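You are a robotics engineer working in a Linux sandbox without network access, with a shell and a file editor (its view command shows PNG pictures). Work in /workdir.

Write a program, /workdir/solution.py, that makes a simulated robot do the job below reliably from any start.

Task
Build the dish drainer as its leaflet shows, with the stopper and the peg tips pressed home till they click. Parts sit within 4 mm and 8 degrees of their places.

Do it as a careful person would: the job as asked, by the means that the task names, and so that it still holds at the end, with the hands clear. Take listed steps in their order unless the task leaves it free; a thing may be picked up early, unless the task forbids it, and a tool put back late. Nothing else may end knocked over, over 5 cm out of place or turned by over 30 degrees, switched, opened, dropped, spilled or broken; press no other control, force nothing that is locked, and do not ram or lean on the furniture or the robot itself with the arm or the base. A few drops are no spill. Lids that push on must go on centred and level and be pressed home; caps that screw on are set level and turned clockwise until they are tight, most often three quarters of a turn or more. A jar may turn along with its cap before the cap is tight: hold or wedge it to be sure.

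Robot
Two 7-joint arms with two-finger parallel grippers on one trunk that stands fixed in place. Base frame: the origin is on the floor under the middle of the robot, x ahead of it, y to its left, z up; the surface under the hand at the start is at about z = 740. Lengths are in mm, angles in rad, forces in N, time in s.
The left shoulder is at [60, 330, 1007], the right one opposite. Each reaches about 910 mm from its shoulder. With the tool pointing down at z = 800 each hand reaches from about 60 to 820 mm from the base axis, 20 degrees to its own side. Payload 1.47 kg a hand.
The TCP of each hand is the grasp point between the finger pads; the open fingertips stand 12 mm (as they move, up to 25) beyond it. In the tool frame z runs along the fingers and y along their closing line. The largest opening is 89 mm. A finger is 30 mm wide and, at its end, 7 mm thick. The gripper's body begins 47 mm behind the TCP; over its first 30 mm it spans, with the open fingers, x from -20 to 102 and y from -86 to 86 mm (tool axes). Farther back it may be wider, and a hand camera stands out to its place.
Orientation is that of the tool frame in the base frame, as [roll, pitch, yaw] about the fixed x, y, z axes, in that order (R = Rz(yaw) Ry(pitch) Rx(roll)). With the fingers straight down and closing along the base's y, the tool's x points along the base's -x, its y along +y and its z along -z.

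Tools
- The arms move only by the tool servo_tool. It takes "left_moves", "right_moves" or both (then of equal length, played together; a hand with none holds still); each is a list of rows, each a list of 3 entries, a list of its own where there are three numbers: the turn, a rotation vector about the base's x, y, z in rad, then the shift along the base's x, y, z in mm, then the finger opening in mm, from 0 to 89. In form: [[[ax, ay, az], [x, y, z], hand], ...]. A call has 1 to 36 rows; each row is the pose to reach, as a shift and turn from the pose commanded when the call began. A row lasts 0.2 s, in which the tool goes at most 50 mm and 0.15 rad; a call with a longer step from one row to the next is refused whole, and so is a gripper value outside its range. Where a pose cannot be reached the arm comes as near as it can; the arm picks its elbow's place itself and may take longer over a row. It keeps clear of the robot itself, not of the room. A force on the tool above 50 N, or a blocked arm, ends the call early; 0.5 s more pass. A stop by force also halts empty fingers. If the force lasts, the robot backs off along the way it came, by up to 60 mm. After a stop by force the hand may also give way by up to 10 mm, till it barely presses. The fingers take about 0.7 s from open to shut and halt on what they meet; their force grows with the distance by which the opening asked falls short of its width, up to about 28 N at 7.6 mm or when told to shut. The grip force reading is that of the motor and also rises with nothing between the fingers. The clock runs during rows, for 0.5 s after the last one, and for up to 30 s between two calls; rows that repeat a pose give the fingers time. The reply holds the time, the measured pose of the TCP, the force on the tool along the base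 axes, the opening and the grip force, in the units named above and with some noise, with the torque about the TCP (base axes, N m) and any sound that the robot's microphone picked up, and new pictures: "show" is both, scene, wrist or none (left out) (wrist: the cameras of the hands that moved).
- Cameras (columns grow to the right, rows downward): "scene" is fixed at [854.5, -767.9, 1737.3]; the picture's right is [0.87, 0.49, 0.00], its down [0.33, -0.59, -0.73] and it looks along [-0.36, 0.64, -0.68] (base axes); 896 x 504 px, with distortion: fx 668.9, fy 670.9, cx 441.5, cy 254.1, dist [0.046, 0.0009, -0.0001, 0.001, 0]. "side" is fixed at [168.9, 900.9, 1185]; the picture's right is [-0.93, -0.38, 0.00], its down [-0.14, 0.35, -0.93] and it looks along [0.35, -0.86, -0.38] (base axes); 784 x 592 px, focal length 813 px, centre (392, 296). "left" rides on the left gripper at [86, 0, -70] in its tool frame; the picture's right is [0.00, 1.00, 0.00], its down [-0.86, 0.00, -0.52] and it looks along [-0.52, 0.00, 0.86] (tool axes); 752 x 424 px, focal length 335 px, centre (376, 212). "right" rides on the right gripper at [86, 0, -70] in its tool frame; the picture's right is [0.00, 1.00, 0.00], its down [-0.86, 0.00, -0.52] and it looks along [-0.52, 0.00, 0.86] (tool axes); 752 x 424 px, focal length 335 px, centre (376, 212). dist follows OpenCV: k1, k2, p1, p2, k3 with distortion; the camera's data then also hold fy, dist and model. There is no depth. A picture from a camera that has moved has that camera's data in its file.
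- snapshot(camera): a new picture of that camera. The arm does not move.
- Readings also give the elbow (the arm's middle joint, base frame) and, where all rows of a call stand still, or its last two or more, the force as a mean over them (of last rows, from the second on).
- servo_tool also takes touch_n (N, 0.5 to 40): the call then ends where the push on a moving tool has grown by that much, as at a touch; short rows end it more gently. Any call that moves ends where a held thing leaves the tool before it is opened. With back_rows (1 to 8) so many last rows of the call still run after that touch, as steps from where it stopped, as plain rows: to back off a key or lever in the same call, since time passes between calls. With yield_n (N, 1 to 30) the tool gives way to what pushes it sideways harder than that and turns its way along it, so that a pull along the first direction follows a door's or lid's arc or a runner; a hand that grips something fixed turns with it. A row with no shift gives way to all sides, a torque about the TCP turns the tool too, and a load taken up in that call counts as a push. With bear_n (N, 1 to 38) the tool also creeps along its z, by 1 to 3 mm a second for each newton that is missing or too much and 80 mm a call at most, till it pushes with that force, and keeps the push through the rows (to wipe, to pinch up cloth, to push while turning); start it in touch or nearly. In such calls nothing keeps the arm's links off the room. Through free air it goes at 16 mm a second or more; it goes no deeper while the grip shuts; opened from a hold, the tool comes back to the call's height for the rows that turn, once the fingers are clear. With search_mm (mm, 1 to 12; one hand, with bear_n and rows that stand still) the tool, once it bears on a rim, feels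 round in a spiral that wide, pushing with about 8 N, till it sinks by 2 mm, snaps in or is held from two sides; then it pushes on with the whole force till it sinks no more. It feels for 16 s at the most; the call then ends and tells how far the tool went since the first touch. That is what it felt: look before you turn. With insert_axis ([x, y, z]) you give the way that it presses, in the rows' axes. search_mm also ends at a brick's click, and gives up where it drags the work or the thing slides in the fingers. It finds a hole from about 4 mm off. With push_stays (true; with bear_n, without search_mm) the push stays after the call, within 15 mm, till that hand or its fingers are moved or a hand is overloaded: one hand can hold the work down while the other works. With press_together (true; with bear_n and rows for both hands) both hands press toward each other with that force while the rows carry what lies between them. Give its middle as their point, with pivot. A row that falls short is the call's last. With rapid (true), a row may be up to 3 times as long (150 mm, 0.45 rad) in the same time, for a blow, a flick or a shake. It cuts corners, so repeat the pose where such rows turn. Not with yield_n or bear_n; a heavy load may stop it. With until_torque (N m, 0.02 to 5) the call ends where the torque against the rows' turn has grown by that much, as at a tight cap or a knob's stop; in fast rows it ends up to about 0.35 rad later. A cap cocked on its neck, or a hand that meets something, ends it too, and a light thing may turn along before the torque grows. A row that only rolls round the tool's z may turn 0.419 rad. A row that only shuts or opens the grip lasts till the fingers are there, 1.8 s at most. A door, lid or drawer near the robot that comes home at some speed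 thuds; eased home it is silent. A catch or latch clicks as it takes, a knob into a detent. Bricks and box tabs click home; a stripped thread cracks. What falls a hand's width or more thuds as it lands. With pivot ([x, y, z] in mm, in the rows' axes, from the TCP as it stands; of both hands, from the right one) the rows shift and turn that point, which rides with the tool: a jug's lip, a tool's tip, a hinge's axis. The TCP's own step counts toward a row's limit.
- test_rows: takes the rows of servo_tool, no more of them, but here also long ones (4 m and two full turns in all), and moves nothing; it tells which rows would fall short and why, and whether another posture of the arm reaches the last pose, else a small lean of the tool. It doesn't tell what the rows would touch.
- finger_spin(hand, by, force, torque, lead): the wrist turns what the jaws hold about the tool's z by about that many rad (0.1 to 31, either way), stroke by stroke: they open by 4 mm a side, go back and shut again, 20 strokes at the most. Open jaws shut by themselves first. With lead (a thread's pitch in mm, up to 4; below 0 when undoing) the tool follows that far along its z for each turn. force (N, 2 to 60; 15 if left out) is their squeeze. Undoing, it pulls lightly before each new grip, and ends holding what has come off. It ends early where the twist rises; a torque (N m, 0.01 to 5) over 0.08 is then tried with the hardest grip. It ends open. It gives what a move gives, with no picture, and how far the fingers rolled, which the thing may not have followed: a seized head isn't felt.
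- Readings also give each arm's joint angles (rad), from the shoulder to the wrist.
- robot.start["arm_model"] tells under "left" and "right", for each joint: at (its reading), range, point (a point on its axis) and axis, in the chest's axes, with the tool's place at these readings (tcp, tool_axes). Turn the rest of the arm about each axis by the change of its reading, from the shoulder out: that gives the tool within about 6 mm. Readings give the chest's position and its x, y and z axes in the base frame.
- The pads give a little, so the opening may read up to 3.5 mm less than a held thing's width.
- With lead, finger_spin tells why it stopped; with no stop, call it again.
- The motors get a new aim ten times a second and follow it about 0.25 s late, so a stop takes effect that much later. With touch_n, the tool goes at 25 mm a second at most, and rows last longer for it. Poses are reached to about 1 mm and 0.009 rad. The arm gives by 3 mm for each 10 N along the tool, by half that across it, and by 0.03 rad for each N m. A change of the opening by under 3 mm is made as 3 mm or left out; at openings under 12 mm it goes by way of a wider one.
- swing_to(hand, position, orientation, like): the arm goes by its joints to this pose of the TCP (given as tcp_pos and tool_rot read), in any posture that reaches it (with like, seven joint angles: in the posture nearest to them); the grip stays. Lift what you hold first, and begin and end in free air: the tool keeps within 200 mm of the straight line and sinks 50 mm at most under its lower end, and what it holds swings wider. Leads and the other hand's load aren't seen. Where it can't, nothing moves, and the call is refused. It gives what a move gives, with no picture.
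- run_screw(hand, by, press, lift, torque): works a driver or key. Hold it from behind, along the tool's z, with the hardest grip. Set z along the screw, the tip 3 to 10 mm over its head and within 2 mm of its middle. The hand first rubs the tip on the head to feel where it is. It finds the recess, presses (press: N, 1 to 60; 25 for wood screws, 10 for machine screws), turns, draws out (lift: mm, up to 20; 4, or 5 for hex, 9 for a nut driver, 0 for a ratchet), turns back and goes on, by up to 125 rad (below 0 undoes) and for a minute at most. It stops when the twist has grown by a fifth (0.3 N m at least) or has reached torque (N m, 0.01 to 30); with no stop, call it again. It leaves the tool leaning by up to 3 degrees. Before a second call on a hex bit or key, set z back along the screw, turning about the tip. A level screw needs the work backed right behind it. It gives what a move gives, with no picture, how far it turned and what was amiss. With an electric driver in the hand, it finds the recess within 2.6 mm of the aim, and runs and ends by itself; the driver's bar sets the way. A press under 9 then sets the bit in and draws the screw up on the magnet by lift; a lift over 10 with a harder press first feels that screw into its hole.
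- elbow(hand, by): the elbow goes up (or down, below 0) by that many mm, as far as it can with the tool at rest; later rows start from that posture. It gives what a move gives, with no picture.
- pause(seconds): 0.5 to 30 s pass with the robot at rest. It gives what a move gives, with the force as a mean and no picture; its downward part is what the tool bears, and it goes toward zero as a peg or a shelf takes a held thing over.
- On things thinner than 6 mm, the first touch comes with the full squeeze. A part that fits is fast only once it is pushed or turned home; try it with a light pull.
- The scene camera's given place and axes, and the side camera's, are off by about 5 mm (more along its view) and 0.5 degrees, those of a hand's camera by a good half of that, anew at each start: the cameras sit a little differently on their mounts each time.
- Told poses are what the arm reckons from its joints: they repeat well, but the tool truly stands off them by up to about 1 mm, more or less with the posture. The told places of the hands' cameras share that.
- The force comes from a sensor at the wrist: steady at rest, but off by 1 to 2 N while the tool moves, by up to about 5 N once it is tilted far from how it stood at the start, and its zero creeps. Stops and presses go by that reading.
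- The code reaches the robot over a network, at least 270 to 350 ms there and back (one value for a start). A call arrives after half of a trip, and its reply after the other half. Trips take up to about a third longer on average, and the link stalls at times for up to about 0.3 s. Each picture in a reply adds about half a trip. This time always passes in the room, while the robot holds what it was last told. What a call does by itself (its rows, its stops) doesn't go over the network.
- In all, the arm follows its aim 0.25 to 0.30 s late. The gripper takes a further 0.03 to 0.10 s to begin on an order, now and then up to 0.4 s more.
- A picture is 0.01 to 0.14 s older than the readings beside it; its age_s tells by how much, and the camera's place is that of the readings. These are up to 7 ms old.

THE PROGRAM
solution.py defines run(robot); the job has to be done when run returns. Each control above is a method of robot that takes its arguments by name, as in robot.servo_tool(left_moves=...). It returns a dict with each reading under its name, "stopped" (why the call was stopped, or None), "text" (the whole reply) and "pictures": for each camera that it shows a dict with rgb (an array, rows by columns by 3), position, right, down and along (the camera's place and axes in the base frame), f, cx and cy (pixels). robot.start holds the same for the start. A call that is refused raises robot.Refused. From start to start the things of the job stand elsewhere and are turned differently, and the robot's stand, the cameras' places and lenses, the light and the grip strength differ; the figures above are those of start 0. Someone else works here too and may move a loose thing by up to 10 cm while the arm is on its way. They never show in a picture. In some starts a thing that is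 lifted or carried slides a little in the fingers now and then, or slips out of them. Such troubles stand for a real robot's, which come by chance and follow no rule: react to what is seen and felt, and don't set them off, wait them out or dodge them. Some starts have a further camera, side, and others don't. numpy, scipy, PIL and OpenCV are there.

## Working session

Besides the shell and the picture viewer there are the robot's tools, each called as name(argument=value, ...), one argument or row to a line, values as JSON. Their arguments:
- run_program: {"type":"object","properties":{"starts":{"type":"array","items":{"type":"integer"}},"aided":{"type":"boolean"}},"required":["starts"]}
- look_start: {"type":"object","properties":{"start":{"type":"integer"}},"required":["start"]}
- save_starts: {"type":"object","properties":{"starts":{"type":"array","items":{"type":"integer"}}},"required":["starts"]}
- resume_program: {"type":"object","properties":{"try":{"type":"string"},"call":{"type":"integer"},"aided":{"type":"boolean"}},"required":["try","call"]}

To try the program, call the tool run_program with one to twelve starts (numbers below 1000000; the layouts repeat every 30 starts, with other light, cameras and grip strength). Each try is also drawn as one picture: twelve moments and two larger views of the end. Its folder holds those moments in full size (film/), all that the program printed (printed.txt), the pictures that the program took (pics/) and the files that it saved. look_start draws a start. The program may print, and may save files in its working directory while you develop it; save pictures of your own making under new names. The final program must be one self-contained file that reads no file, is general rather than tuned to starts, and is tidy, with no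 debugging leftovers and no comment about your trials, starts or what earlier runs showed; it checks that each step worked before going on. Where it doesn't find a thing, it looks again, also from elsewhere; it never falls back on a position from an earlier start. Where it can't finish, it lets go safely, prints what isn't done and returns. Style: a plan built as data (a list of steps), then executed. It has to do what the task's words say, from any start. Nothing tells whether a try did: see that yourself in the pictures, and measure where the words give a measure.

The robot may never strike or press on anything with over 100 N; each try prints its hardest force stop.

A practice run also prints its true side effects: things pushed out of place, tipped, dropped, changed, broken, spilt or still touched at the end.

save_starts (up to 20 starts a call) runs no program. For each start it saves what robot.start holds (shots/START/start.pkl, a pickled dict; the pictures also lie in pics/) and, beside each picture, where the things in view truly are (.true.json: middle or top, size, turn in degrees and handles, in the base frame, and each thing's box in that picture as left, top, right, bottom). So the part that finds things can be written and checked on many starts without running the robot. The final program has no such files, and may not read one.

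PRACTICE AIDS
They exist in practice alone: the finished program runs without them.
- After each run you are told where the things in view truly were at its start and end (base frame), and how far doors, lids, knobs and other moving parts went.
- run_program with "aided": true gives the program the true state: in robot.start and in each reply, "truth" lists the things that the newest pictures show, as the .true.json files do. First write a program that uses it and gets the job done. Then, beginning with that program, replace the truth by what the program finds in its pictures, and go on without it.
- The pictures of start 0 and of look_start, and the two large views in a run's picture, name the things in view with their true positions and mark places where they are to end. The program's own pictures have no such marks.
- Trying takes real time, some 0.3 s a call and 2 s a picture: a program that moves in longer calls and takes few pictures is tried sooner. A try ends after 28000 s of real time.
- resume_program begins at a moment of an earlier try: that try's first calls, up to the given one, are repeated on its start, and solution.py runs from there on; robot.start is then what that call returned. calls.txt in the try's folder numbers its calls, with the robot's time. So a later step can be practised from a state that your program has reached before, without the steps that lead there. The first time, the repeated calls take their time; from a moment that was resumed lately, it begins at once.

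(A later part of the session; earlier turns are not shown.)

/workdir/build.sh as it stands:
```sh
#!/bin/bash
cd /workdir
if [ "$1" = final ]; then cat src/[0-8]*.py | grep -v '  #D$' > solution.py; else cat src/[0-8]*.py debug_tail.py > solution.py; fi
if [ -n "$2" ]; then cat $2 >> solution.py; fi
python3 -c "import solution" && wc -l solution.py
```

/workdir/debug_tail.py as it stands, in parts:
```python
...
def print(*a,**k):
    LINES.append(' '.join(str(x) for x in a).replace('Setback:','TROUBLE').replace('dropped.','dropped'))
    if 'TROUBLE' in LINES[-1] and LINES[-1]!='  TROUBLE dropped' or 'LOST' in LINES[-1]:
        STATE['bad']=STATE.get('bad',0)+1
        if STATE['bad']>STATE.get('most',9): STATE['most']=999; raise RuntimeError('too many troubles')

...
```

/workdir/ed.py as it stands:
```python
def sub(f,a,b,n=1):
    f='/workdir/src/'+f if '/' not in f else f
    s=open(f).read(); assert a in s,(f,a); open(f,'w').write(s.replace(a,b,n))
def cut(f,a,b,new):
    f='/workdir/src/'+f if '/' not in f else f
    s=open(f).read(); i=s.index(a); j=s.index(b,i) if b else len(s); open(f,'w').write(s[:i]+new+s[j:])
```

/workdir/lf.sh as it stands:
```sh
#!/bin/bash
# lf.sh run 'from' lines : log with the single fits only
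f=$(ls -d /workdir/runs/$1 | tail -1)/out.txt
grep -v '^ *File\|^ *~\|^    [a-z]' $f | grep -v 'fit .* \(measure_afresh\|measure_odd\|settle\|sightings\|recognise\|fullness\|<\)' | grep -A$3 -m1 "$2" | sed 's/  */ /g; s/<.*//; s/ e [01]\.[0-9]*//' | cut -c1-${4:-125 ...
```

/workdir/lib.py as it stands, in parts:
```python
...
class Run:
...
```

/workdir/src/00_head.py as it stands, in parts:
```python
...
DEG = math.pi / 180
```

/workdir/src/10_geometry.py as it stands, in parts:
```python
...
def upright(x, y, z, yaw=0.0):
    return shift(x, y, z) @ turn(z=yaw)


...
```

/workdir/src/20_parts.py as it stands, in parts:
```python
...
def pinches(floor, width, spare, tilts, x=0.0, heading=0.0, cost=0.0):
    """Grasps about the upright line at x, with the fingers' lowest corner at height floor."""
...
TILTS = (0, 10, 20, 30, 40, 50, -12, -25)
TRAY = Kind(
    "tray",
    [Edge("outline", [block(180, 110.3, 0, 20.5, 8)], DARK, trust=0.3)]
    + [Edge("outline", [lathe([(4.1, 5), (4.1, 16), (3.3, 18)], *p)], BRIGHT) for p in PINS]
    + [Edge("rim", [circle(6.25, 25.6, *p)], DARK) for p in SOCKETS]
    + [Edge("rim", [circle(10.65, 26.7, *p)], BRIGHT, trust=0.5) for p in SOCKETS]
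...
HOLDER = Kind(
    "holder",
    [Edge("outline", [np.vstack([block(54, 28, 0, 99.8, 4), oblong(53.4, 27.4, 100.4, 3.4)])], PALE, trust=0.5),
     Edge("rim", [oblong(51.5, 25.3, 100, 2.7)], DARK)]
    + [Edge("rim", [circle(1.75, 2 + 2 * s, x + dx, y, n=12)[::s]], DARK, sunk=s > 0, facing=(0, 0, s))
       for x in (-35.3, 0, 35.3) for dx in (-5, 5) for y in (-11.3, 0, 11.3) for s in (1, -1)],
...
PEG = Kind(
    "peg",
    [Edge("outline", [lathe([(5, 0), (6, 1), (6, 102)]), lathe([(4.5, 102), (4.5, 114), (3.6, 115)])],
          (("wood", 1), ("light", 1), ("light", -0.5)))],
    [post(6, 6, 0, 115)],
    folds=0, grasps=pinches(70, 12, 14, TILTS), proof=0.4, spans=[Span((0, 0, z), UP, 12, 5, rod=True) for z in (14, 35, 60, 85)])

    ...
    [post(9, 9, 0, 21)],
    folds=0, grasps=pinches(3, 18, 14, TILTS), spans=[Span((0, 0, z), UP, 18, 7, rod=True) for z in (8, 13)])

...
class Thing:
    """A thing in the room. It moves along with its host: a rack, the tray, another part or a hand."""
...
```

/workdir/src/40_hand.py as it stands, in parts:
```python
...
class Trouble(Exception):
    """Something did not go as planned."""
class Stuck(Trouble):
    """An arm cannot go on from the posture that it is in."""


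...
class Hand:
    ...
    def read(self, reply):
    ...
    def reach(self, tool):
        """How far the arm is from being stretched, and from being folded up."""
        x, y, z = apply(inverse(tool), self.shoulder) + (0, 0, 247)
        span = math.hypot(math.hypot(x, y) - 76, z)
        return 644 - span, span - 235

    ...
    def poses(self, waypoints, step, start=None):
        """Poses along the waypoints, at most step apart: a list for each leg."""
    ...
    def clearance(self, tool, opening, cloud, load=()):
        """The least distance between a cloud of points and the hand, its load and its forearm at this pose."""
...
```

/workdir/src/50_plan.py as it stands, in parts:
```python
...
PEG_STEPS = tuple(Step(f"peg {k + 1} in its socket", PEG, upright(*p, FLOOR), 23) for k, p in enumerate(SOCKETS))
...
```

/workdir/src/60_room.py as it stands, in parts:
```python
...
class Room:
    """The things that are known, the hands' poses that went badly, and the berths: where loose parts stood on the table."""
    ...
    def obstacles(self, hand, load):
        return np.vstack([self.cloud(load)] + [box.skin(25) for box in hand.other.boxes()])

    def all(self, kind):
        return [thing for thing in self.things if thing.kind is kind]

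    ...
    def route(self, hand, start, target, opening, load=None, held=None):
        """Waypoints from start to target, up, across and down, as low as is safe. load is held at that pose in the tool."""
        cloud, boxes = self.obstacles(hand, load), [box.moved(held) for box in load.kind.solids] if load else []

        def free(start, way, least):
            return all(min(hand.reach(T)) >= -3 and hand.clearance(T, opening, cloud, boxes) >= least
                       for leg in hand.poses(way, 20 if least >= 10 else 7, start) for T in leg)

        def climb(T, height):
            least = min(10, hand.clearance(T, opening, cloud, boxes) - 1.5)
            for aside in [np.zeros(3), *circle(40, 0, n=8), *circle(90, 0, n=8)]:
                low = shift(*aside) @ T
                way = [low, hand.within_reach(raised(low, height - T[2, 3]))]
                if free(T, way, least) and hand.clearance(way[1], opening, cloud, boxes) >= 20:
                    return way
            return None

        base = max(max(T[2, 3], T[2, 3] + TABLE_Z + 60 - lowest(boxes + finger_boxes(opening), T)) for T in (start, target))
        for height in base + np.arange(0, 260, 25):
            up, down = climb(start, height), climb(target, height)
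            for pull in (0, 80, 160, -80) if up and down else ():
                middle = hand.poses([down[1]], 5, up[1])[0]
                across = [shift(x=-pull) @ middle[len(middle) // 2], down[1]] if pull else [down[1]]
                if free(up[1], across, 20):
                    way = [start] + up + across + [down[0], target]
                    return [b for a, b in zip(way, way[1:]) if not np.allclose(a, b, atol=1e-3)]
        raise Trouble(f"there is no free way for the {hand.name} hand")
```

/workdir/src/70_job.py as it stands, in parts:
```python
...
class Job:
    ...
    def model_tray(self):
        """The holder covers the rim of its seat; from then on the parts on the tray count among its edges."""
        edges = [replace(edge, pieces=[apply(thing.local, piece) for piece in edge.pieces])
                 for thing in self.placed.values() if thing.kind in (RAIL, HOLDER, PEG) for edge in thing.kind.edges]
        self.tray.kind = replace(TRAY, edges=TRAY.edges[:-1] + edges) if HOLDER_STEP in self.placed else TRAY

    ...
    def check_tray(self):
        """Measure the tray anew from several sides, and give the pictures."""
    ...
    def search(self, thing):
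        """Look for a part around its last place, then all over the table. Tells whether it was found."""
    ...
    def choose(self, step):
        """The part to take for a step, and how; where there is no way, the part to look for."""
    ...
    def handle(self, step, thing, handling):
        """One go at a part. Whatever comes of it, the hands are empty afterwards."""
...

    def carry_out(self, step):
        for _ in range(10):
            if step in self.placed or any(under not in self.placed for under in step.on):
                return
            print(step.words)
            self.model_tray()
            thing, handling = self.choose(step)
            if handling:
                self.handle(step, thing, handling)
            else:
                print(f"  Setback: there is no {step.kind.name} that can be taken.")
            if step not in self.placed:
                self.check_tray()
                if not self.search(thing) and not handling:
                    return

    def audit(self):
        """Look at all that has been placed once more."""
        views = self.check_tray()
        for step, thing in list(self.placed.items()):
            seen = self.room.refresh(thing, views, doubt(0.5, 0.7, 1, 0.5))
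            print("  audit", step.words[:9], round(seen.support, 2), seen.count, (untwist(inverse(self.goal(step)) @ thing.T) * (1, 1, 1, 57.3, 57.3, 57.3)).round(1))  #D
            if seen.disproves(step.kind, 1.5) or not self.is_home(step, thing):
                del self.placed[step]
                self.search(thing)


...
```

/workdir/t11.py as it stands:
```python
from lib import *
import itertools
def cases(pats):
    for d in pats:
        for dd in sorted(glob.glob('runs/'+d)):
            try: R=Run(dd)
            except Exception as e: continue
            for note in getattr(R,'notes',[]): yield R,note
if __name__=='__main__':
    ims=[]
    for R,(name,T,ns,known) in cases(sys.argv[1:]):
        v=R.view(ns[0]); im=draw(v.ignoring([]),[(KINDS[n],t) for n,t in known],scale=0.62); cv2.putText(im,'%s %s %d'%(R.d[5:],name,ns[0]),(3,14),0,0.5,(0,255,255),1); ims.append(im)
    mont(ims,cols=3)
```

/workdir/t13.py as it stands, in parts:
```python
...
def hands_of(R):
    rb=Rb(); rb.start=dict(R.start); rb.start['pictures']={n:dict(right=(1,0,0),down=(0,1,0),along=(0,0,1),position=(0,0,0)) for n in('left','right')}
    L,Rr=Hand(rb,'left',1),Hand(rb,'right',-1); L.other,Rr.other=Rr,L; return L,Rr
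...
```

```bash
cd /workdir && cat t14.py t17.py | head -60; grep -n "inspected\|PUSH\|TROUBLE" runs/033_start28/out.txt | tail -14 | cut -c1-110
```

```text
from t11 import *
# t14 run idx,... : draw notes (inspect ones)
ims=[]
for a in sys.argv[1:]:
    d,idx=a.split(':'); R=Run(d)
    if not idx: print(d,[(i,n[0],n[2][0],len(n[2])) for i,n in enumerate(R.notes)]); continue
    for i in idx.split(','):
        name,T,ns,known=R.notes[int(i)]; k=KINDS[name]; c=(T@k.middle)[:3,3]
        for n in ns:
            v=R.view(n); z=v.project(c)[1]
            im=draw(v,[(k,T)],c,min(5,z/335*260/max(k.size*1.4,60)),(290,260),hiding=[b for n_,t in known for b in Thing(KINDS[n_],t).boxes()]); cv2.putText(im,'%s %s %d'%(d[-2:],name,n),(3,14),0,0.5,(0,255,255),1); ims.append(im)
        ims+=[ims[-1]*0]*(4-len(ns))
if ims: mont(ims,cols=4)
from t13 import *
# t17 run:i,j : plan for the noted pose
for a in sys.argv[1:]:
    d,idx=a.split(':'); R=Run(d)
    for i in idx.split(','):
        name,T,ns,known=R.notes[int(i)]; k=KINDS[name]
        if k.reversible and T[2,2]<0: T=T@k.flip
        room=Room(); room.things=[Thing(KINDS[n],t) for n,t in known]; th=Thing(k,T); room.things.append(th)
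        room.berths=[t[:3,3] for n,t in R.things if n in("rail","holder","tip","stopper")]; tray=room.all(TRAY)[0]; step=next(s for s in PLAN if s.kind is k and not any(norm(t.T[:3,3]-(tray.T@s.place)[:3,3])<8 for t in room.all(k)))
        hands=hands_of(R); p=Planner(room,hands,th,tray.T@step.place,step.entry); gs=k.odd_grasps(T)
        gaps=[min(hands[0].clearance(T@g.backed(b),g.opening,p.cloud) for b in (0,20,40,60)) for g in gs]
        print(d,i,name,xyy(T@k.middle),len(gs),'grasps; gaps',np.sort(gaps)[::-1][:6].round(1),*plan(room,hands,th,tray.T@step.place,step.entry),flush=True)
112:  pick right PUSH [-39.   2.   0.] [ 19.2 -25.8  -4.7  90.   90. ] 31.5 87 pass
114:  TROUBLE the fingers met something.
116:   inspected [ 426.2 -356.   745.5 -154.2   90. ] 0.82 379 flat 0.82
119:  pick right PUSH [-39.   2.   0.] [ 27.2 -25.8  -4.7 -90.   90. ] 42.0 -3 pass
123:   inspected [ 419.8 -344.9  745.8    3.5   90.1] 0.82 355 flat 0.81
126:  TROUBLE there is no peg that can be taken.
128:   inspected [ 419.7 -345.1  746.     9.2   90.2] 0.81 356 flat 0.81
131:  TROUBLE there is no peg that can be taken.
133:   inspected [ 420.  -345.   745.8    4.    90.1] 0.81 351 flat 0.82
136:  TROUBLE there is no peg that can be taken.
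138:   inspected [ 419.5 -345.1  745.7 -154.2   90. ] 0.81 355 flat 0.82
141:  TROUBLE there is no peg that can be taken.
143:   inspected [ 419.7 -344.9  746.5    6.2   90.1] 0.81 352 flat 0.8
146:  TROUBLE there is no peg that can be taken.
```

```bash
cd /workdir && cat > t25.py <<'EOF'
from t13 import *
R=Run('037_start7' if 0 else '033_start7'); hands=hands_of(R); h=hands[1]
r=R.log[736][2]; h.read(r); h.aim=h.T; hands[0].read(r)
room=Room(); tray=Thing(TRAY,upright(452,114.6,740,-90*DEG)); room.things+=[tray]+[Thing(PEG,s.place,tray) for s in PEG_STEPS]+[Thing(HOLDER,upright(477,-127,740,69*DEG))]
T=h.poses([h.home],150)[0][0]; print(T[:3,3],h.reach(T),h.reach(h.aim),h.clearance(T,89,room.obstacles(h,None)))
for P in h.poses([h.home],60,T)[0]: print(P[:3,3].round(),np.round(h.reach(P)),round(h.clearance(P,89,room.obstacles(h,None))))
try: print([w[:3,3] for w in room.route(h,T,h.home,89)])
except Trouble as e: print(e)
EOF
python3 t25.py; python3 t14.py 033_start28: | tail -c 300
```

```text
[312.48 -10.83 950.85] (428.86292369716386, -19.862923697163836) (378.13476645225774, 30.865233547742264) 40.0
[312. -52. 956.] [442. -33.] 40
[312. -93. 961.] [451. -42.] 40
[ 312. -134.  966.] [456. -47.] 40
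[ 312. -175.  971.] [457. -48.] 40
[ 311. -216.  976.] [454. -45.] 40
[ 311. -257.  981.] [446. -37.] 40
[ 311. -298.  987.] [435. -26.] 40
[ 311. -340.  992.] [420. -11.] 40
[ 311. -381.  997.] [400.   9.] 40
[ 310. -422. 1002.] [377.  32.] 40
[ 310. -463. 1007.] [349.  60.] 40
[ 310. -504. 1012.] [318.  91.] 40
[ 310. -545. 1017.] [283. 126.] 40
there is no free way for the right hand
01, 4), (8, 'peg', 474, 4), (9, 'peg', 490, 4), (10, 'peg', 539, 4), (11, 'peg', 555, 4), (12, 'peg', 606, 4), (13, 'peg', 622, 4), (14, 'peg', 660, 4), (15, 'peg', 675, 4), (16, 'peg', 714, 4), (17, 'peg', 730, 4), (18, 'peg', 768, 4), (19, 'peg', 784, 4), (20, 'peg', 823, 4), (21, 'peg', 839, 4)]
```

```bash
cd /workdir && cat > e.py <<'EOF'
from ed import *
sub('60_room.py','''        def free(start, way, least):
            return all(min(hand.reach(T)) >= -3 and hand.clearance(T, opening, cloud, boxes) >= least
''','''        def free(start, way, least):
            ease = min(0, *hand.reach(start)) - 3
            return all(min(hand.reach(T)) >= ease and hand.clearance(T, opening, cloud, boxes) >= least
''')
sub('60_room.py','raise Trouble(f"there is no free way','raise Stuck(f"there is no free way')
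sub('40_hand.py','An arm cannot go on from the posture that it is in.','An arm cannot go on from where it is.')
EOF
python3 e.py; ./build.sh; python3 t25.py | tail -1; python3 t14.py 033_start28:9,15; python3 t17.py 033_start28:9,15; python3 calls.py 033_start28 505 512 | cut -c1-170;  python3 calls.py 033_start28 628 634 | cut -c1-170
```

```text
2178 solution.py
[array([ 312.48,  -10.83, 1017.1 ]), array([ 391.18, -279.71, 1017.1 ]), array([ 309.9, -545. , 1017.1])]
033_start28 9 peg [ 426.  -356.   746.1  -70.4   90. ] 128 grasps; gaps [-0.9 -2.5 -2.5 -2.5 -2.5 -2.5] tilt 0 | right odd [ 19.2 -25.8  -4.7 -90.   90. ] cost 21.4 drag [-39.   2.   0.] 1.0
033_start28 15 peg [ 419.8 -345.1  746.   -79.    90. ] 128 grasps; gaps [-1.6 -1.6 -1.6 -1.6 -1.6 -1.7] NONE 1.2
505 r 15 [-220.4 -245.     0. ] [ 29.2  46.8 -14.7] 6 {} -> [ 310.2 -545.  1017.3] -40.1 0.2 op 5.1 F [-0.6, 0.2, 0.5] M [-0.04, -0.06, 0.02]  
506 r 1 [0 0 0] [0. 0. 0.] 0 {} -> [ 309.4 -544.7 1016.7] -40.2 0.3 op 5.1 F [-0.4, 0.0, 0.6] M [0.0, -0.04, 0.02]  
507 test_rows 
508 r 25 [183.4 185.6   0. ] [  0.  -0. 127.] 6 {} -> [ 493.2 -359.3 1016.5] 87.1 0.1 op 5.1 F [-0.6, 0.0, 0.5] M [-0.01, -0.07, 0.02]  
509 r 8 [   0.    -0.  -191.7] [ 0.  0. -0.] 6 {} -> [ 492.9 -359.5  825. ] 87.1 0.0 op 5.1 F [-0.9, 0.4, 0.9] M [-0.06, -0.11, 0.03]  
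510 snapshot right
511 r 2 [  0.    0.2 -20. ] [-0. -0. -0.] 6 {} -> [ 492.5 -359.5  805.1] 87.1 0.0 op 5.1 F [-0.7, -0.1, 0.5] M [0.01, -0.08, 0.02]  
512 r 10 [  0.1   0.  -40. ] [-0. -0. -0.] 6 {'touch_n': 6} -> [ 493.7 -359.2  774.4] 87.1 0.1 op 5.1 F [-1.3, 0.1, 2.0] M [-0.05, -0.09, 0.02]  stopped in row 10 
628 r 24 [ 3.1 -3.3  0. ] [  0.  -0. 120.] 89.0 {} -> [ 420.  -347.5  838.4] 57.5 8.0 op 88.7 F [-0.4, 0.1, 0.7] M [-0.03, -0.03, 0.02]  
629 snapshot right
630 test_rows 
631 r 4 [ 0.   0.  60.9] [ 0.  0. -0.] 89.0 {} -> [ 420.4 -347.6  900.1] 57.5 8.0 op 88.7 F [-0.4, -0.3, 0.6] M [0.04, -0.04, 0.03]  
632 r 14 [134.8  32.3  -0.1] [ 14.9 -19.7 -40.4] 89.0 {} -> [ 554.9 -314.8  899.3] 16.4 32.1 op 88.7 F [-0.7, 0.4, 0.9] M [-0.07, -0.01, -0.01]  
633 r 13 [-28.   30.4   0.1] [ -1.2 -23.3 -38.4] 89.0 {} -> [ 527.3 -284.4  899.8] -22.3 55.1 op 88.7 F [-0.3, 0.0, 0.9] M [0.04, 0.08, 0.04]  
634 snapshot right
```

View /workdir/view/m.png

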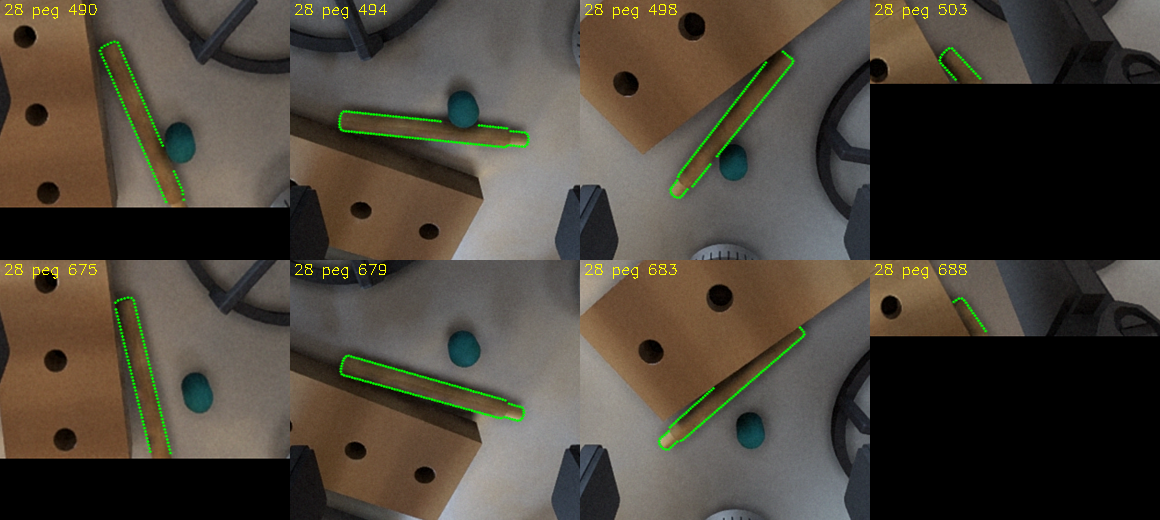

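```bash
cd /workdir && cat > e.py <<'EOF'
from ed import *
sub('20_parts.py','for z in (14, 35, 60, 85)]','for z in (0, 14, 35, 60, 85, 105)]')
EOF
python3 e.py; ./build.sh; python3 t17.py 033_start28:9,15; grep -v "measure_afresh\|settle\|recognise\|tier\|tray  " runs/033_start27/out.txt | grep -A32 -m1 "INJECT drop 37" | sed 's/  */ /g' | cut -c1-130; python3 t14.py 033_start27: 033_start21:
```

```text
2178 solution.py
033_start28 9 peg [ 426.  -356.   746.1  -70.4   90. ] 192 grasps; gaps [11.9 11.   6.9  6.9  6.9  6.9] tilt 0 | right odd [ 19.9   0.  105.  125.7  90. ] cost 19.4 pass | left odd [-0.  13.9 14.   0.  90. ] cost 14.5 pass | right usual [ -0.    0.   94.9  45.  180. ] cost 3.4 put 14.8
033_start28 15 peg [ 419.8 -345.1  746.   -79.    90. ] 192 grasps; gaps [ 1.1  1.   0.2 -0.6 -0.6 -1. ] NONE 1.5
 INJECT drop 37 42
 TROUBLE dropped
 tray [501.8 14.9 740.6 -90. 0.1] 0.84 1627
 inspected [545.6 -84.8 756.4 0. 1.9] 0.88 102 flat 0.88
 FOUND tip [545.6 -84.9 756.2 0. 0. ] None
tip 1 on its peg
 pick right usual [-11.5 0. 30.6 0. 130. ] 15.3 45 
 #517 fit tip [546. -84.7 745.7 45. 0. ] d=[ 0.4 -0.2 0. ] [ 0. -0. 0.] sup 0.97 e 0.97 n 34 confirm<approach
 #520 fit tip [545.8 -84.6 745.7 45. 0. ] d=[-0.1 0.3 -0. ] [-0. -0. 0.] sup 0.85 e 0.92 n 52 confirm<pick
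 gripped 15.7 [-1.7 -7.6 6.9]
 #526 fit peg [574.3 -56.6 745.7 -89.8 0.1] d=[0. 0. 0.] [0. 0. 0.] sup 0.00 e 0.00 n 0 measure<line_up
 #526 fit tip [563.8 -61.3 885.7 15. 1.2] d=[3.6 1. 0.3] [ 0. -1. 0.] sup 0.57 e 0.57 n 31 measure<line_up<put
 TROUBLE it is not clear how the tip sits in the fingers.
 tray [501.6 16.5 740.1 -89.8 0.1] 0.83 1618
 inspected [546.4 -81.4 756.4 44.7 2. ] 0.9 104 flat 0.88
 FOUND tip [546.4 -81.4 756.1 44.7 0. ] None
tip 1 on its peg
 pick right usual [-11.5 0. 30.6 0. 130. ] 15.5 45 
 #597 fit tip [546.9 -81.3 745.6 44.7 0. ] d=[ 0.5 -0.3 0. ] [ 0. -0. 0.] sup 0.97 e 0.97 n 36 confirm<approach
 TROUBLE the fingers met something.
 tray [501.4 16.6 740.2 -89.9 0.1] 0.83 1635
 inspected [546.4 -81.2 756.5 150.2 1.8] 0.88 105 flat 0.87
 FOUND tip [546.3 -81.3 756.4 150.4 0. ] None
tip 1 on its peg
 pick right usual [ -3.7 0. 31.6 0. 160. ] 16.4 75 
 #662 fit tip [546.5 -81.5 745.9 75.4 0. ] d=[-0.2 -0.2 -0. ] [0. 0. 0.] sup 0.97 e 0.98 n 39 confirm<approach
 #665 fit tip [546.4 -81.6 745.9 75.4 0. ] d=[-0.1 0. -0. ] [ 0. -0. -0.] sup 0.91 e 0.94 n 60 confirm<pick
 gripped 15.0 [ 3.7 -3.9 11.7]
 #671 fit peg [574.5 -57.4 745.5 -89.8 0.2] d=[ 0.2 -0. 0. ] [0.1 0.1 0. ] sup 0.93 e 0.97 n 30 measure<line_up
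 #671 fit tip [562. -57.3 884.2 0.4 0.8] d=[ 1.8 -0. -0.5] [-0. -0.5 -0. ] sup 0.30 e 0.29 n 29 measure<line_up<put
 afresh 0 [-3.8 -0.1 8.9 0. -0.5 0. ] 0.62 0.75
 #677 fit peg [574.2 -57.8 745.4 -89.8 0.2] d=[0. 0. 0.] [-0. -0.1 0. ] sup 0.94 e 0.97 n 27 measure<line_up
 #677 fit tip [558.6 -57.6 885.2 0.1 0.2] d=[-0.1 0.1 0.1] [ 0. -0. 0.] sup 0.63 e 0.74 n 29 measure<line_up<put
033_start27 [(0, 'stopper', 118, 4), (1, 'stopper', 136, 4), (2, 'stopper', 188, 4), (3, 'stopper', 206, 4), (4, 'peg', 328, 4), (5, 'peg', 345, 4), (6, 'peg', 363, 4), (7, 'peg', 380, 4), (8, 'tip', 482, 4), (9, 'tip', 498, 4), (10, 'tip', 562, 4), (11, 'tip', 578, 4), (12, 'tip', 627, 4), (13, 'tip', 643, 4), (14, 'tip', 763, 4), (15, 'tip', 779, 4), (16, 'tip', 843, 4)]
033_start21 [(0, 'stopper', 114, 4), (1, 'stopper', 130, 4), (2, 'peg', 282, 4), (3, 'peg', 299, 4), (4, 'tip', 424, 4), (5, 'tip', 441, 4), (6, 'tip', 550, 4), (7, 'tip', 566, 4), (8, 'tip', 630, 4), (9, 'tip', 645, 4), (10, 'tip', 708, 4), (11, 'tip', 723, 4)]
```

```bash
cd /workdir && cat > e.py <<'EOF'
from ed import *
sub('20_parts.py','folds=0, grasps=pinches(3, 18, 14, TILTS), spans=','folds=0, grasps=pinches(3, 18, 14, TILTS) + pinches(9.5, 18, 14, TILTS, cost=6.0),\n    spans=')
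cut('70_job.py','    def carry_out(self, step):','    def audit(','''    def carry_out(self, step):
        """Have goes at a step till it is done, and look for the part anew after each that fails."""
        idle = 0
        for _ in range(10):
            if step in self.placed or idle > 2 or any(under not in self.placed for under in step.on):
                return
            print(step.words)
            self.model_tray()
            thing, handling = self.choose(step)
            idle = 0 if handling else idle + 1
            if handling:
                self.handle(step, thing, handling)
            else:
                print(f"  Setback: there is no {step.kind.name} that can be taken.")
            if step not in self.placed:
                self.check_tray()
                if not self.search(thing) and not handling:
                    return

''')
EOF
python3 e.py; ./build.sh; cat > ev.sh <<'EOF'
#!/bin/bash
# events of tries, terse
for d in /workdir/runs/$1; do echo "== ${d##*/}"; grep -v '^ *File\|^ *~\|^ *\^\|^    [a-z]\| fit \|probe\|touch at\|gripped\|found \|mount\|pressed\|tier\|rests\|audit\|usual\|heard: snap\|^$\|  tray \|inspected' $d/out.txt | sed 's/  */ /g; s/ \(on\|in\) \(its\|the\) .*//; s/would fall short: row [0-9, ]*(row [0-9]*://; s/(1 is at the shoulder); short.*//; s/TROUBLE dropped//; s/afresh.*/af/; s/STOP: stopped in row [0-9]* ([a-z ]*)://; s/; the commanded.*//; s/; short by.*//; s/^\([a-z][a-z]\)[a-z]* \([0-9]\)$/\1\2/' | cut -c1-${2:-100} | tr '\n' '|' | cut -c1-${3:-3500}; echo; done
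EOF
```

```text
2182 solution.py
```

run_program(
  starts=[35,37,50,51,57,58],
)

```text
start 35: the program ran to its end; ended at 1187 s after 599 calls; force stops 0; side effects: none; picture: runs/038_start35/film.png
truly, at the start (base frame, mm): bamboo rail middle [477.0, 269.0, 750.0], turned -101.0 degrees; bamboo rail middle [514.0, -111.0, 750.0], turned -90.0 degrees; plate hoop middle [595.0, 337.0, 794.0], turned -3.0 degrees; plate hoop middle [631.0, 335.0, 794.0], turned -3.0 degrees; plate hoop middle [667.0, 333.0, 794.0], turned -3.0 degrees; plate hoop middle [703.0, 331.0, 794.0], turned -3.0 degrees; plate hoop middle [739.0, 329.0, 794.0], turned -3.0 degrees; plate hoop middle [775.0, 326.0, 794.0], turned -3.0 degrees; glass peg middle [630.0, -282.0, 801.0], turned 85.0 degrees; glass peg middle [585.0, -279.0, 801.0], turned 85.0 degrees; glass peg middle [541.0, -275.0, 801.0], turned 85.0 degrees; cream cutlery holder middle [694.0, -192.0, 790.0], turned -93.0 degrees; divider middle [674.0, -286.0, 800.0], turned -95.0 degrees; divider middle [719.0, -290.0, 800.0], turned -95.0 degrees; peg tip middle [822.0, -224.0, 750.0], turned -57.0 degrees; peg tip middle [437.0, 88.0, 750.0], turned 7.0 degrees
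truly, at the end (base frame, mm): bamboo rail middle [602.0, 132.0, 755.0], turned 90.0 degrees; bamboo rail middle [702.0, 132.0, 755.0], turned -90.0 degrees; plate hoop middle [652.0, 205.0, 795.0], turned -90.0 degrees; plate hoop middle [652.0, 176.0, 795.0], turned -90.0 degrees; plate hoop middle [653.0, 147.0, 795.0], turned -90.0 degrees; plate hoop middle [652.0, 118.0, 795.0], turned -90.0 degrees; plate hoop middle [653.0, 88.0, 795.0], turned 90.0 degrees; plate hoop middle [651.0, 60.0, 795.0], turned -90.0 degrees; glass peg middle [580.0, -10.0, 802.0], turned 107.0 degrees; glass peg middle [652.0, -10.0, 802.0], turned 145.0 degrees; glass peg middle [724.0, -10.0, 802.0], turned 59.0 degrees; cream cutlery holder middle [695.0, -75.0, 795.0], turned -90.0 degrees; divider middle [712.0, -75.0, 805.0], turned -90.0 degrees; divider middle [677.0, -76.0, 805.0], turned -90.0 degrees; peg tip middle [580.0, -10.0, 858.0], turned -70.0 degrees; peg tip middle [652.0, -10.0, 858.0], turned 31.0 degrees
 cpu 129.4 calls 599 undone [] 1 troubles

start 37: the program ran to its end; ended at 1466 s after 708 calls; force stops 0; side effects: none; picture: runs/038_start37/film.png
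truly, at the start (base frame, mm): bamboo rail middle [255.0, 272.0, 750.0], turned -82.0 degrees; bamboo rail middle [298.0, 39.0, 750.0], turned -82.0 degrees; plate hoop middle [347.0, 400.0, 794.0], turned -1.0 degrees; plate hoop middle [383.0, 399.0, 794.0], turned -1.0 degrees; plate hoop middle [419.0, 398.0, 794.0], turned -1.0 degrees; plate hoop middle [455.0, 397.0, 794.0], turned -1.0 degrees; plate hoop middle [491.0, 397.0, 794.0], turned -1.0 degrees; plate hoop middle [527.0, 396.0, 794.0], turned -1.0 degrees; glass peg middle [452.0, -225.0, 801.0], turned 90.0 degrees; glass peg middle [407.0, -225.0, 801.0], turned 90.0 degrees; glass peg middle [362.0, -225.0, 801.0], turned 90.0 degrees; cream cutlery holder middle [477.0, -127.0, 790.0], turned 69.0 degrees; divider middle [496.0, -225.0, 800.0], turned -90.0 degrees; divider middle [541.0, -225.0, 800.0], turned -90.0 degrees; peg tip middle [234.0, -70.0, 750.0], turned -70.0 degrees; peg tip middle [354.0, -290.0, 750.0], turned -131.0 degrees
truly, at the end (base frame, mm): bamboo rail middle [501.0, 182.0, 755.0], turned -90.0 degrees; bamboo rail middle [401.0, 183.0, 755.0], turned -90.0 degrees; plate hoop middle [451.0, 254.0, 795.0], turned -90.0 degrees; plate hoop middle [452.0, 224.0, 795.0], turned -90.0 degrees; plate hoop middle [452.0, 196.0, 795.0], turned -90.0 degrees; plate hoop middle [451.0, 166.0, 795.0], turned -90.0 degrees; plate hoop middle [451.0, 139.0, 795.0], turned -90.0 degrees; plate hoop middle [451.0, 111.0, 795.0], turned -90.0 degrees; glass peg middle [380.0, 40.0, 802.0], turned 116.0 degrees; glass peg middle [451.0, 40.0, 802.0], turned 137.0 degrees; glass peg middle [523.0, 40.0, 802.0], turned 134.0 degrees; cream cutlery holder middle [494.0, -26.0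, 795.0], turned 90.0 degrees; divider middle [512.0, -26.0, 805.0], turned -90.0 degrees; divider middle [477.0, -26.0, 805.0], turned -90.0 degrees; peg tip middle [523.0, 40.0, 858.0], turned -1.0 degrees; peg tip middle [451.0, 40.0, 858.0], turned -39.0 degrees
 cpu 148.6 calls 708 undone [] 2 troubles

start 50: the program ran to its end; ended at 1316 s after 669 calls; force stops 0; side effects: none; picture: runs/038_start50/film.png
truly, at the start (base frame, mm): bamboo rail middle [426.0, 233.0, 750.0], turned 111.0 degrees; bamboo rail middle [437.0, -18.0, 750.0], turned 94.0 degrees; plate hoop middle [555.0, 331.0, 794.0], turned 6.0 degrees; plate hoop middle [591.0, 335.0, 794.0], turned 6.0 degrees; plate hoop middle [626.0, 338.0, 794.0], turned 6.0 degrees; plate hoop middle [662.0, 342.0, 794.0], turned 6.0 degrees; plate hoop middle [698.0, 346.0, 794.0], turned 6.0 degrees; plate hoop middle [734.0, 349.0, 794.0], turned 6.0 degrees; glass peg middle [566.0, -280.0, 801.0], turned 94.0 degrees; glass peg middle [521.0, -283.0, 801.0], turned 94.0 degrees; glass peg middle [476.0, -286.0, 801.0], turned 94.0 degrees; cream cutlery holder middle [536.0, -187.0, 790.0], turned 89.0 degrees; divider middle [609.0, -277.0, 800.0], turned -86.0 degrees; divider middle [654.0, -274.0, 800.0], turned -86.0 degrees; peg tip middle [397.0, -348.0, 750.0], turned -43.0 degrees; peg tip middle [442.0, -363.0, 750.0], turned -49.0 degrees
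truly, at the end (base frame, mm): bamboo rail middle [652.0, 132.0, 755.0], turned 90.0 degrees; bamboo rail middle [552.0, 132.0, 755.0], turned 90.0 degrees; plate hoop middle [603.0, 205.0, 795.0], turned 90.0 degrees; plate hoop middle [602.0, 176.0, 795.0], turned 90.0 degrees; plate hoop middle [602.0, 146.0, 795.0], turned 90.0 degrees; plate hoop middle [602.0, 121.0, 795.0], turned 90.0 degrees; plate hoop middle [602.0, 88.0, 795.0], turned 90.0 degrees; plate hoop middle [602.0, 57.0, 795.0], turned -90.0 degrees; glass peg middle [530.0, -10.0, 802.0], turned 123.0 degrees; glass peg middle [602.0, -10.0, 802.0], turned 149.0 degrees; glass peg middle [674.0, -10.0, 802.0], turned 164.0 degrees; cream cutlery holder middle [645.0, -75.0, 795.0], turned 90.0 degrees; divider middle [663.0, -75.0, 805.0], turned -90.0 degrees; divider middle [627.0, -75.0, 805.0], turned -90.0 degrees; peg tip middle [674.0, -10.0, 858.0], turned 61.0 degrees; peg tip middle [602.0, -10.0, 858.0], turned -51.0 degrees
 cpu 158.7 calls 669 undone [] 2 troubles

start 51: the program ran to its end; ended at 1370 s after 678 calls; force stops 0; side effects: none; picture: runs/038_start51/film.png
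truly, at the start (base frame, mm): bamboo rail middle [333.0, 276.0, 750.0], turned 72.0 degrees; bamboo rail middle [337.0, -166.0, 750.0], turned -93.0 degrees; plate hoop middle [449.0, 279.0, 794.0], turned 6.0 degrees; plate hoop middle [485.0, 283.0, 794.0], turned 6.0 degrees; plate hoop middle [521.0, 286.0, 794.0], turned 6.0 degrees; plate hoop middle [556.0, 290.0, 794.0], turned 6.0 degrees; plate hoop middle [592.0, 294.0, 794.0], turned 6.0 degrees; plate hoop middle [628.0, 298.0, 794.0], turned 6.0 degrees; glass peg middle [492.0, -329.0, 801.0], turned 84.0 degrees; glass peg middle [447.0, -324.0, 801.0], turned 84.0 degrees; glass peg middle [402.0, -320.0, 801.0], turned 84.0 degrees; cream cutlery holder middle [547.0, -230.0, 790.0], turned -90.0 degrees; divider middle [536.0, -333.0, 800.0], turned -96.0 degrees; divider middle [580.0, -337.0, 800.0], turned -96.0 degrees; peg tip middle [442.0, -206.0, 750.0], turned 100.0 degrees; peg tip middle [288.0, -160.0, 750.0], turned -46.0 degrees
truly, at the end (base frame, mm): bamboo rail middle [552.0, 82.0, 755.0], turned 90.0 degrees; bamboo rail middle [452.0, 82.0, 755.0], turned -90.0 degrees; plate hoop middle [501.0, 155.0, 795.0], turned 90.0 degrees; plate hoop middle [502.0, 126.0, 795.0], turned 90.0 degrees; plate hoop middle [502.0, 97.0, 795.0], turned 90.0 degrees; plate hoop middle [502.0, 69.0, 795.0], turned 90.0 degrees; plate hoop middle [502.0, 39.0, 795.0], turned 90.0 degrees; plate hoop middle [501.0, 10.0, 795.0], turned 90.0 degrees; glass peg middle [430.0, -60.0, 802.0], turned 119.0 degrees; glass peg middle [502.0, -60.0, 802.0], turned 147.0 degrees; glass peg middle [574.0, -59.0, 802.0], turned 133.0 degrees; cream cutlery holder middle [545.0, -126.0, 795.0],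 turned -89.0 degrees; divider middle [562.0, -126.0, 805.0], turned -89.0 degrees; divider middle [527.0, -127.0, 805.0], turned -89.0 degrees; peg tip middle [502.0, -60.0, 858.0], turned 92.0 degrees; peg tip middle [574.0, -59.0, 858.0], turned 13.0 degrees
 cpu 192.3 calls 678 undone [] 1 troubles

start 57: the program ran to its end; ended at 1201 s after 592 calls; force stops 0; side effects: none; picture: runs/038_start57/film.png
truly, at the start (base frame, mm): bamboo rail middle [330.0, 212.0, 750.0], turned 91.0 degrees; bamboo rail middle [322.0, -106.0, 750.0], turned -72.0 degrees; plate hoop middle [443.0, 277.0, 794.0], turned 10.0 degrees; plate hoop middle [479.0, 283.0, 794.0], turned 10.0 degrees; plate hoop middle [514.0, 289.0, 794.0], turned 10.0 degrees; plate hoop middle [550.0, 295.0, 794.0], turned 10.0 degrees; plate hoop middle [585.0, 301.0, 794.0], turned 10.0 degrees; plate hoop middle [621.0, 307.0, 794.0], turned 10.0 degrees; glass peg middle [515.0, -362.0, 801.0], turned 92.0 degrees; glass peg middle [470.0, -363.0, 801.0], turned 92.0 degrees; glass peg middle [425.0, -365.0, 801.0], turned 92.0 degrees; cream cutlery holder middle [471.0, -256.0, 790.0], turned -79.0 degrees; divider middle [558.0, -361.0, 800.0], turned -88.0 degrees; divider middle [603.0, -360.0, 800.0], turned -88.0 degrees; peg tip middle [368.0, -262.0, 750.0], turned 136.0 degrees; peg tip middle [301.0, -294.0, 750.0], turned 10.0 degrees
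truly, at the end (base frame, mm): bamboo rail middle [452.0, 82.0, 755.0], turned 90.0 degrees; bamboo rail middle [552.0, 83.0, 755.0], turned -90.0 degrees; plate hoop middle [502.0, 155.0, 795.0], turned 90.0 degrees; plate hoop middle [502.0, 124.0, 795.0], turned 90.0 degrees; plate hoop middle [502.0, 98.0, 795.0], turned 90.0 degrees; plate hoop middle [502.0, 66.0, 795.0], turned 90.0 degrees; plate hoop middle [502.0, 36.0, 795.0], turned 90.0 degrees; plate hoop middle [502.0, 10.0, 795.0], turned 90.0 degrees; glass peg middle [430.0, -60.0, 802.0], turned 119.0 degrees; glass peg middle [502.0, -60.0, 802.0], turned 149.0 degrees; glass peg middle [574.0, -60.0, 802.0], turned 153.0 degrees; cream cutlery holder middle [545.0, -126.0, 795.0], turned -90.0 degrees; divider middle [563.0, -126.0, 805.0], turned 90.0 degrees; divider middle [528.0, -127.0, 805.0], turned 90.0 degrees; peg tip middle [502.0, -60.0, 858.0], turned 121.0 degrees; peg tip middle [574.0, -60.0, 858.0], turned 89.0 degrees
 cpu 119.5 calls 592 undone [] 1 troubles

start 58: the program ran to its end; ended at 1025 s after 524 calls; force stops 0; side effects: none; picture: runs/038_start58/film.png
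truly, at the start (base frame, mm): bamboo rail middle [321.0, 247.0, 750.0], turned -95.0 degrees; bamboo rail middle [315.0, -66.0, 750.0], turned -103.0 degrees; plate hoop middle [415.0, 363.0, 794.0], turned -12.0 degrees; plate hoop middle [451.0, 355.0, 794.0], turned -12.0 degrees; plate hoop middle [486.0, 348.0, 794.0], turned -12.0 degrees; plate hoop middle [521.0, 340.0, 794.0], turned -12.0 degrees; plate hoop middle [556.0, 332.0, 794.0], turned -12.0 degrees; plate hoop middle [591.0, 325.0, 794.0], turned -12.0 degrees; glass peg middle [493.0, -292.0, 801.0], turned 94.0 degrees; glass peg middle [448.0, -295.0, 801.0], turned 94.0 degrees; glass peg middle [403.0, -299.0, 801.0], turned 94.0 degrees; cream cutlery holder middle [443.0, -194.0, 790.0], turned -88.0 degrees; divider middle [536.0, -289.0, 800.0], turned -86.0 degrees; divider middle [581.0, -286.0, 800.0], turned -86.0 degrees; peg tip middle [351.0, 90.0, 750.0], turned -154.0 degrees; peg tip middle [418.0, -376.0, 750.0], turned 5.0 degrees
truly, at the end (base frame, mm): bamboo rail middle [453.0, 133.0, 755.0], turned -90.0 degrees; bamboo rail middle [553.0, 133.0, 755.0], turned -90.0 degrees; plate hoop middle [502.0, 205.0, 795.0], turned -90.0 degrees; plate hoop middle [503.0, 176.0, 795.0], turned -90.0 degrees; plate hoop middle [502.0, 147.0, 795.0], turned -90.0 degrees; plate hoop middle [503.0, 119.0, 795.0], turned -90.0 degrees; plate hoop middle [503.0, 90.0, 795.0], turned -90.0 degrees; plate hoop middle [503.0, 60.0, 795.0], turned -90.0 degrees; glass peg middle [430.0, -10.0, 802.0], turned 132.0 degrees; glass peg middle [502.0, -10.0, 802.0], turned 151.0 degrees; glass peg middle [574.0, -10.0, 802.0], turned 145.0 degrees; cream cutlery holder middle [545.0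, -76.0, 795.0], turned -90.0 degrees; divider middle [563.0, -75.0, 805.0], turned -90.0 degrees; divider middle [527.0, -76.0, 805.0], turned -90.0 degrees; peg tip middle [502.0, -10.0, 858.0], turned -122.0 degrees; peg tip middle [430.0, -10.0, 858.0], turned 0.0 degrees
 cpu 60.8 calls 524 undone [] 0 troubles
```

```bash
cd /workdir; ./ev.sh '038*' 80 2000
```

```text
== 038_start35
stopper|ra1| TROUBLE the fingers met something.| FOUND rail [456.8 324. 750.1 82.4 11.8] None|ra1|ra2| pick left ODD [ 0. 0.1 29.4 0. 180. ] 5.2 82 | af|ho1|ho2|ho3|ho4|ho5|ho6|cutlery holder|di1|di2|pe1|pe2|pe3|ti1|ti2|ti3|The dish drainer is built.|cpu 129.4 calls 599|

== 038_start37
stopper|ra1|ra2|ho1|ho2|ho3|ho4|ho5| af|ho6|cutlery holder| #313  the held thing left the tool| TROUBLE the holder does not come free.| FOUND holder [ 485.7 -123.4 791.8 168.8 0. ] None|cutlery holder|di1|di2| #446 TEST left hand  the arm would meet the other arm| af|pe1|pe2|pe3|ti1| TROUBLE the tip is not where it was.| FOUND tip [ 284.8 -149.8 751.8 119.2 0. ] None|ti1|ti2|ti3|The dish drainer is built.|cpu 148.6 calls 708|

== 038_start50
stopper| TROUBLE the stopper is not where it was.| FOUND stopper [ 379.6 -218.9 754. -0.1 0. ] None|stopper| af|ra1|ra2|ho1|ho2|ho3|ho4|ho5|ho6|cutlery holder|di1| TROUBLE the divider is not seen at its place.| FOUND divider [662.5 -74.1 804.3 90.4 1.4] None|di1|di2|pe1|pe2|pe3|ti1|ti2|ti3|The dish drainer is built.|cpu 158.7 calls 669|

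== 038_start51
stopper| af|ra1| TROUBLE the rail is not where it was.| FOUND rail [318.1 213.8 750. 71.2 0. ] None|ra1|ra2|ho1| af|ho2|ho3|ho4| af|ho5|ho6|cutlery holder| af| af|di1| af|di2|pe1|pe2|pe3|ti1|ti2|ti3|The dish drainer is built.|cpu 192.3 calls 678|

== 038_start57
stopper|ra1|ra2|ho1|ho2|ho3|ho4|ho5|ho6|cutlery holder| TROUBLE the holder is not where it was.| FOUND holder [ 530.4 -282.6 789.5 11.1 0. ] None|cutlery holder|di1|di2|pe1|pe2|pe3|ti1|ti2|ti3|The dish drainer is built.|cpu 119.5 calls 592|

== 038_start58
stopper|ra1|ra2|ho1|ho2|ho3|ho4|ho5|ho6|cutlery holder|di1|di2|pe1|pe2|pe3|ti1|ti2|ti3|The dish drainer is built.|cpu 60.8 calls 524|
```

```bash
cd /workdir && ./lf.sh 038_start50 'divider 1' 36 | grep -v "fit tray\|peg block"; echo; ./lf.sh 038_start35 'rail 1' 12; echo; grep -v " fit " runs/038_start51/out.txt | grep -A14 "cutlery" | cut -c1-90
```

```text
divider 1 in the holder
 pick right usual [ -0. -1.3 124.2 90. 170. ] 3.5 4 
 #386 fit divider [ 608.5 -278. 744.1 -86.4 0.4] d=[-0.1 -0. -0. ] [ 0.4 -0.2 -0.1] sup 0.93 n 68 confirm
 #389 fit divider [ 608.3 -276.8 743.9 -86.4 0.4] d=[ 0.1 0.1 -0.1] [-0. -0. 0.] sup 0.82 n 111 confirm
 gripped 48.3 [-0.3 0.1 0.7]
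 #395 fit holder [645.9 -75.2 745.6 0.4 0.7] d=[ 0.1 -0.2 0. ] [ 0.6 -0.3 -0. ] sup 0.90 n 182 measure
 #395 fit divider [664.2 -74.2 870.1 -89.5 1.8] d=[-0.6 1.8 -0.2] [ 1. -0. 0.] sup 0.82 n 132 measure
 #397 fit holder [644.8 -75.3 745.8 0.4 0.6] d=[0. 0.1 0. ] [ 0. 0.2 -0. ] sup 0.89 n 172 measure
 #397 fit divider [664.3 -74.8 849.5 -89.4 0.7] d=[-0.6 1.7 -0.3] [ 1. -0. 0.] sup 0.89 n 132 measure
 probe True -5.4 [-0.6 0.5 0.3] [-1.2 -0.3]
 touch at -1.1 [-0.6 0.6 1.1] [0. 0.3]
 #403 fit divider [662.8 -75.2 749.4 90.7 0.2] d=[-0.1 -0. -0.7] [ 0.1 -0.5 0.3] sup 0.43 n 109 let_go
 rests [ 0.2 -0.9 1. ] [-0.3 0.5 0.4] 0.43
 TROUBLE the divider is not seen at its place.
 tray [602.4 64.8 740. -90. 0. ] 0.73 2854
 tier 2 [662.7 -73.5 804.9 90.8 1.8] 0.59 199
 tier 16 [662.7 -73.5 804.9 90.8 1.8] 0.59 199
 tier 16 [662.7 -73.5 804.9 90.8 1.8] 0.59 199
 tier 16 [662.7 -73.5 804.9 90.8 1.8] 0.59 199
 tier 16 [662.7 -73.5 804.9 90.8 1.8] 0.59 199
 inspected [662.5 -74.1 804.3 -89.6 178.6] 0.66 296 flat 0.61
 FOUND divider [662.5 -74.1 804.3 90.4 1.4] None
divider 1 in the holder
 pick right usual [ 0. 0. 114.5 0. 180. ] 4.1 90 
 #467 fit divider [662.9 -74. 748.3 90.6 1.4] d=[-1.2 -0.1 0. ] [ 0. -0. 0.2] sup 0.97 n 66 confirm
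 #470 fit divider [663.2 -75.8 748.3 90.8 1.4] d=[-1.8 -0.2 0.1] [ 0. -0. 0.2] sup 0.82 n 90 confirm
 gripped 2.8 [-1.1 0.1 0.6]
 #476 fit holder [644.6 -76.1 745.7 0.5 0.6] d=[-0.1 -0. -0.1] [-0. 0.1 0.1] sup 0.87 n 310 measure
 #476 fit divider [662.1 -76.5 871.3 90.5 0.5] d=[0.1 0.3 0.3] [-0. -0.1 0. ] sup 0.96 n 105 measure
 #478 fit holder [644.4 -76. 745.6 0.5 0.4] d=[-0.1 0.1 -0.1] [0.2 0.1 0. ] sup 0.75 n 332 measure
 #478 fit divider [662.4 -75.5 848.8 90.5 0.3] d=[ 0.4 0.3 -0.1] [-0. -0.2 0. ] sup 0.97 n 105 measure

rail 1 on its pins
 pick left usual [ 0. 0. 29. 0. 180.] 3.9 79 
 #105 fit rail [477.7 269.2 740.3 78.6 0. ] d=[-0.5 -0.7 -0.1] [ 0. -0. -0.] sup 0.97 n 288 confirm
 TROUBLE the fingers met something.
 tray [652.2 65.2 740.4 -90. 0. ] 0.87 1898
 tier 12 [456.6 323.9 751.2 82.4 15.7] 0.86 786
 inspected [456.8 324. 750.1 -97.6 168.2] 0.94 779 flat 0.76
 FOUND rail [456.8 324. 750.1 82.4 11.8] None
rail 1 on its pins
 pick left usual [ 30. 0. 29. 0. 180.] 6.1 -90 
 #170 fit rail [ 513.8 -110.2 740.1 -90.2 0. ] d=[ 0.1 0.1 -0. ] [-0. 0. -0.2] sup 0.87 n 345 confirm
 #173 fit rail [ 513.7 -110.6 740.2 -90.3 0. ] d=[ 0.4 -0.1 0.1] [ 0. 0. -0.1] sup 0.78 n 317 confirm
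 gripped 20.0 [ 0.2 -0.1 -0.3]

cutlery holder in its seat
  pick right usual [  0.    0.   91.6   0.  180. ] 0.2 0 
  gripped 56.1 [0.2 0.  2.6]
  afresh 1 [-0.6 -0.4  0.5 -0.2 -0.   0.1] 0.62 0.91
  probe False -2.5 [0.3 0.2 0.4] [0.7 0.4]
  touch at 7.0 [-0.2  0.1  0.9] [1.  0.5]
  pressed to 6.9 [-2.7 -0.7 10.6]            
  pressed to 5.5 [-4.2 -0.6 13.1]             
  afresh 1 [-0.8 -0.4  0.4 -0.1  0.8 -0. ] 0.62 0.9
  probe False -2.0 [-0.3  0.1  0.7] [-0.1 -0. ]
  touch at 6.6 [ 0.2  0.  -1. ] [-0.2  0.1]
  pressed to -1.8 [-5.8 -2.6 11.5]                      
  rests [ 0.7 -0.  -0.5] [-0.7 -0.1  0.2] 0.73
divider 1 in the holder
  pick right usual [  0.    0.  114.5   0.  180. ] 2.5 84 
--
  audit cutlery h 0.7 906 [ 0.5  0.1  0.1 -0.4 -0.1  0.6]
  audit divider 1 0.57 234 [-0.3 -0.  -0.9 -0.1 -0.2 -0.2]
  audit divider 2 0.64 192 [-0.5 -0.2 -1.1  0.4 -0.5 -0.3]
  audit peg 1 in  0.88 97 [-0.1  0.2 -0.2  0.6 -0.6 -0. ]
  audit peg 2 in  0.91 75 [-0.3 -0.2  0.3  0.2 -0.3  0. ]
  audit peg 3 in  0.92 83 [-0.4  0.1 -0.1 -0.  -0.3 -0. ]
  audit tip 1 on  0.86 131 [ 0.8  0.7  0.5  0.1 -0.  -0. ]
  audit tip 2 on  0.85 135 [ 0.4  0.3  0.4  0.  -0.4  0. ]
  audit tip 3 on  0.88 137 [ 0.5 -0.1  0.7 -0.7  0.1  0. ]
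The dish drainer is built.
cpu 192.3 calls 678
```

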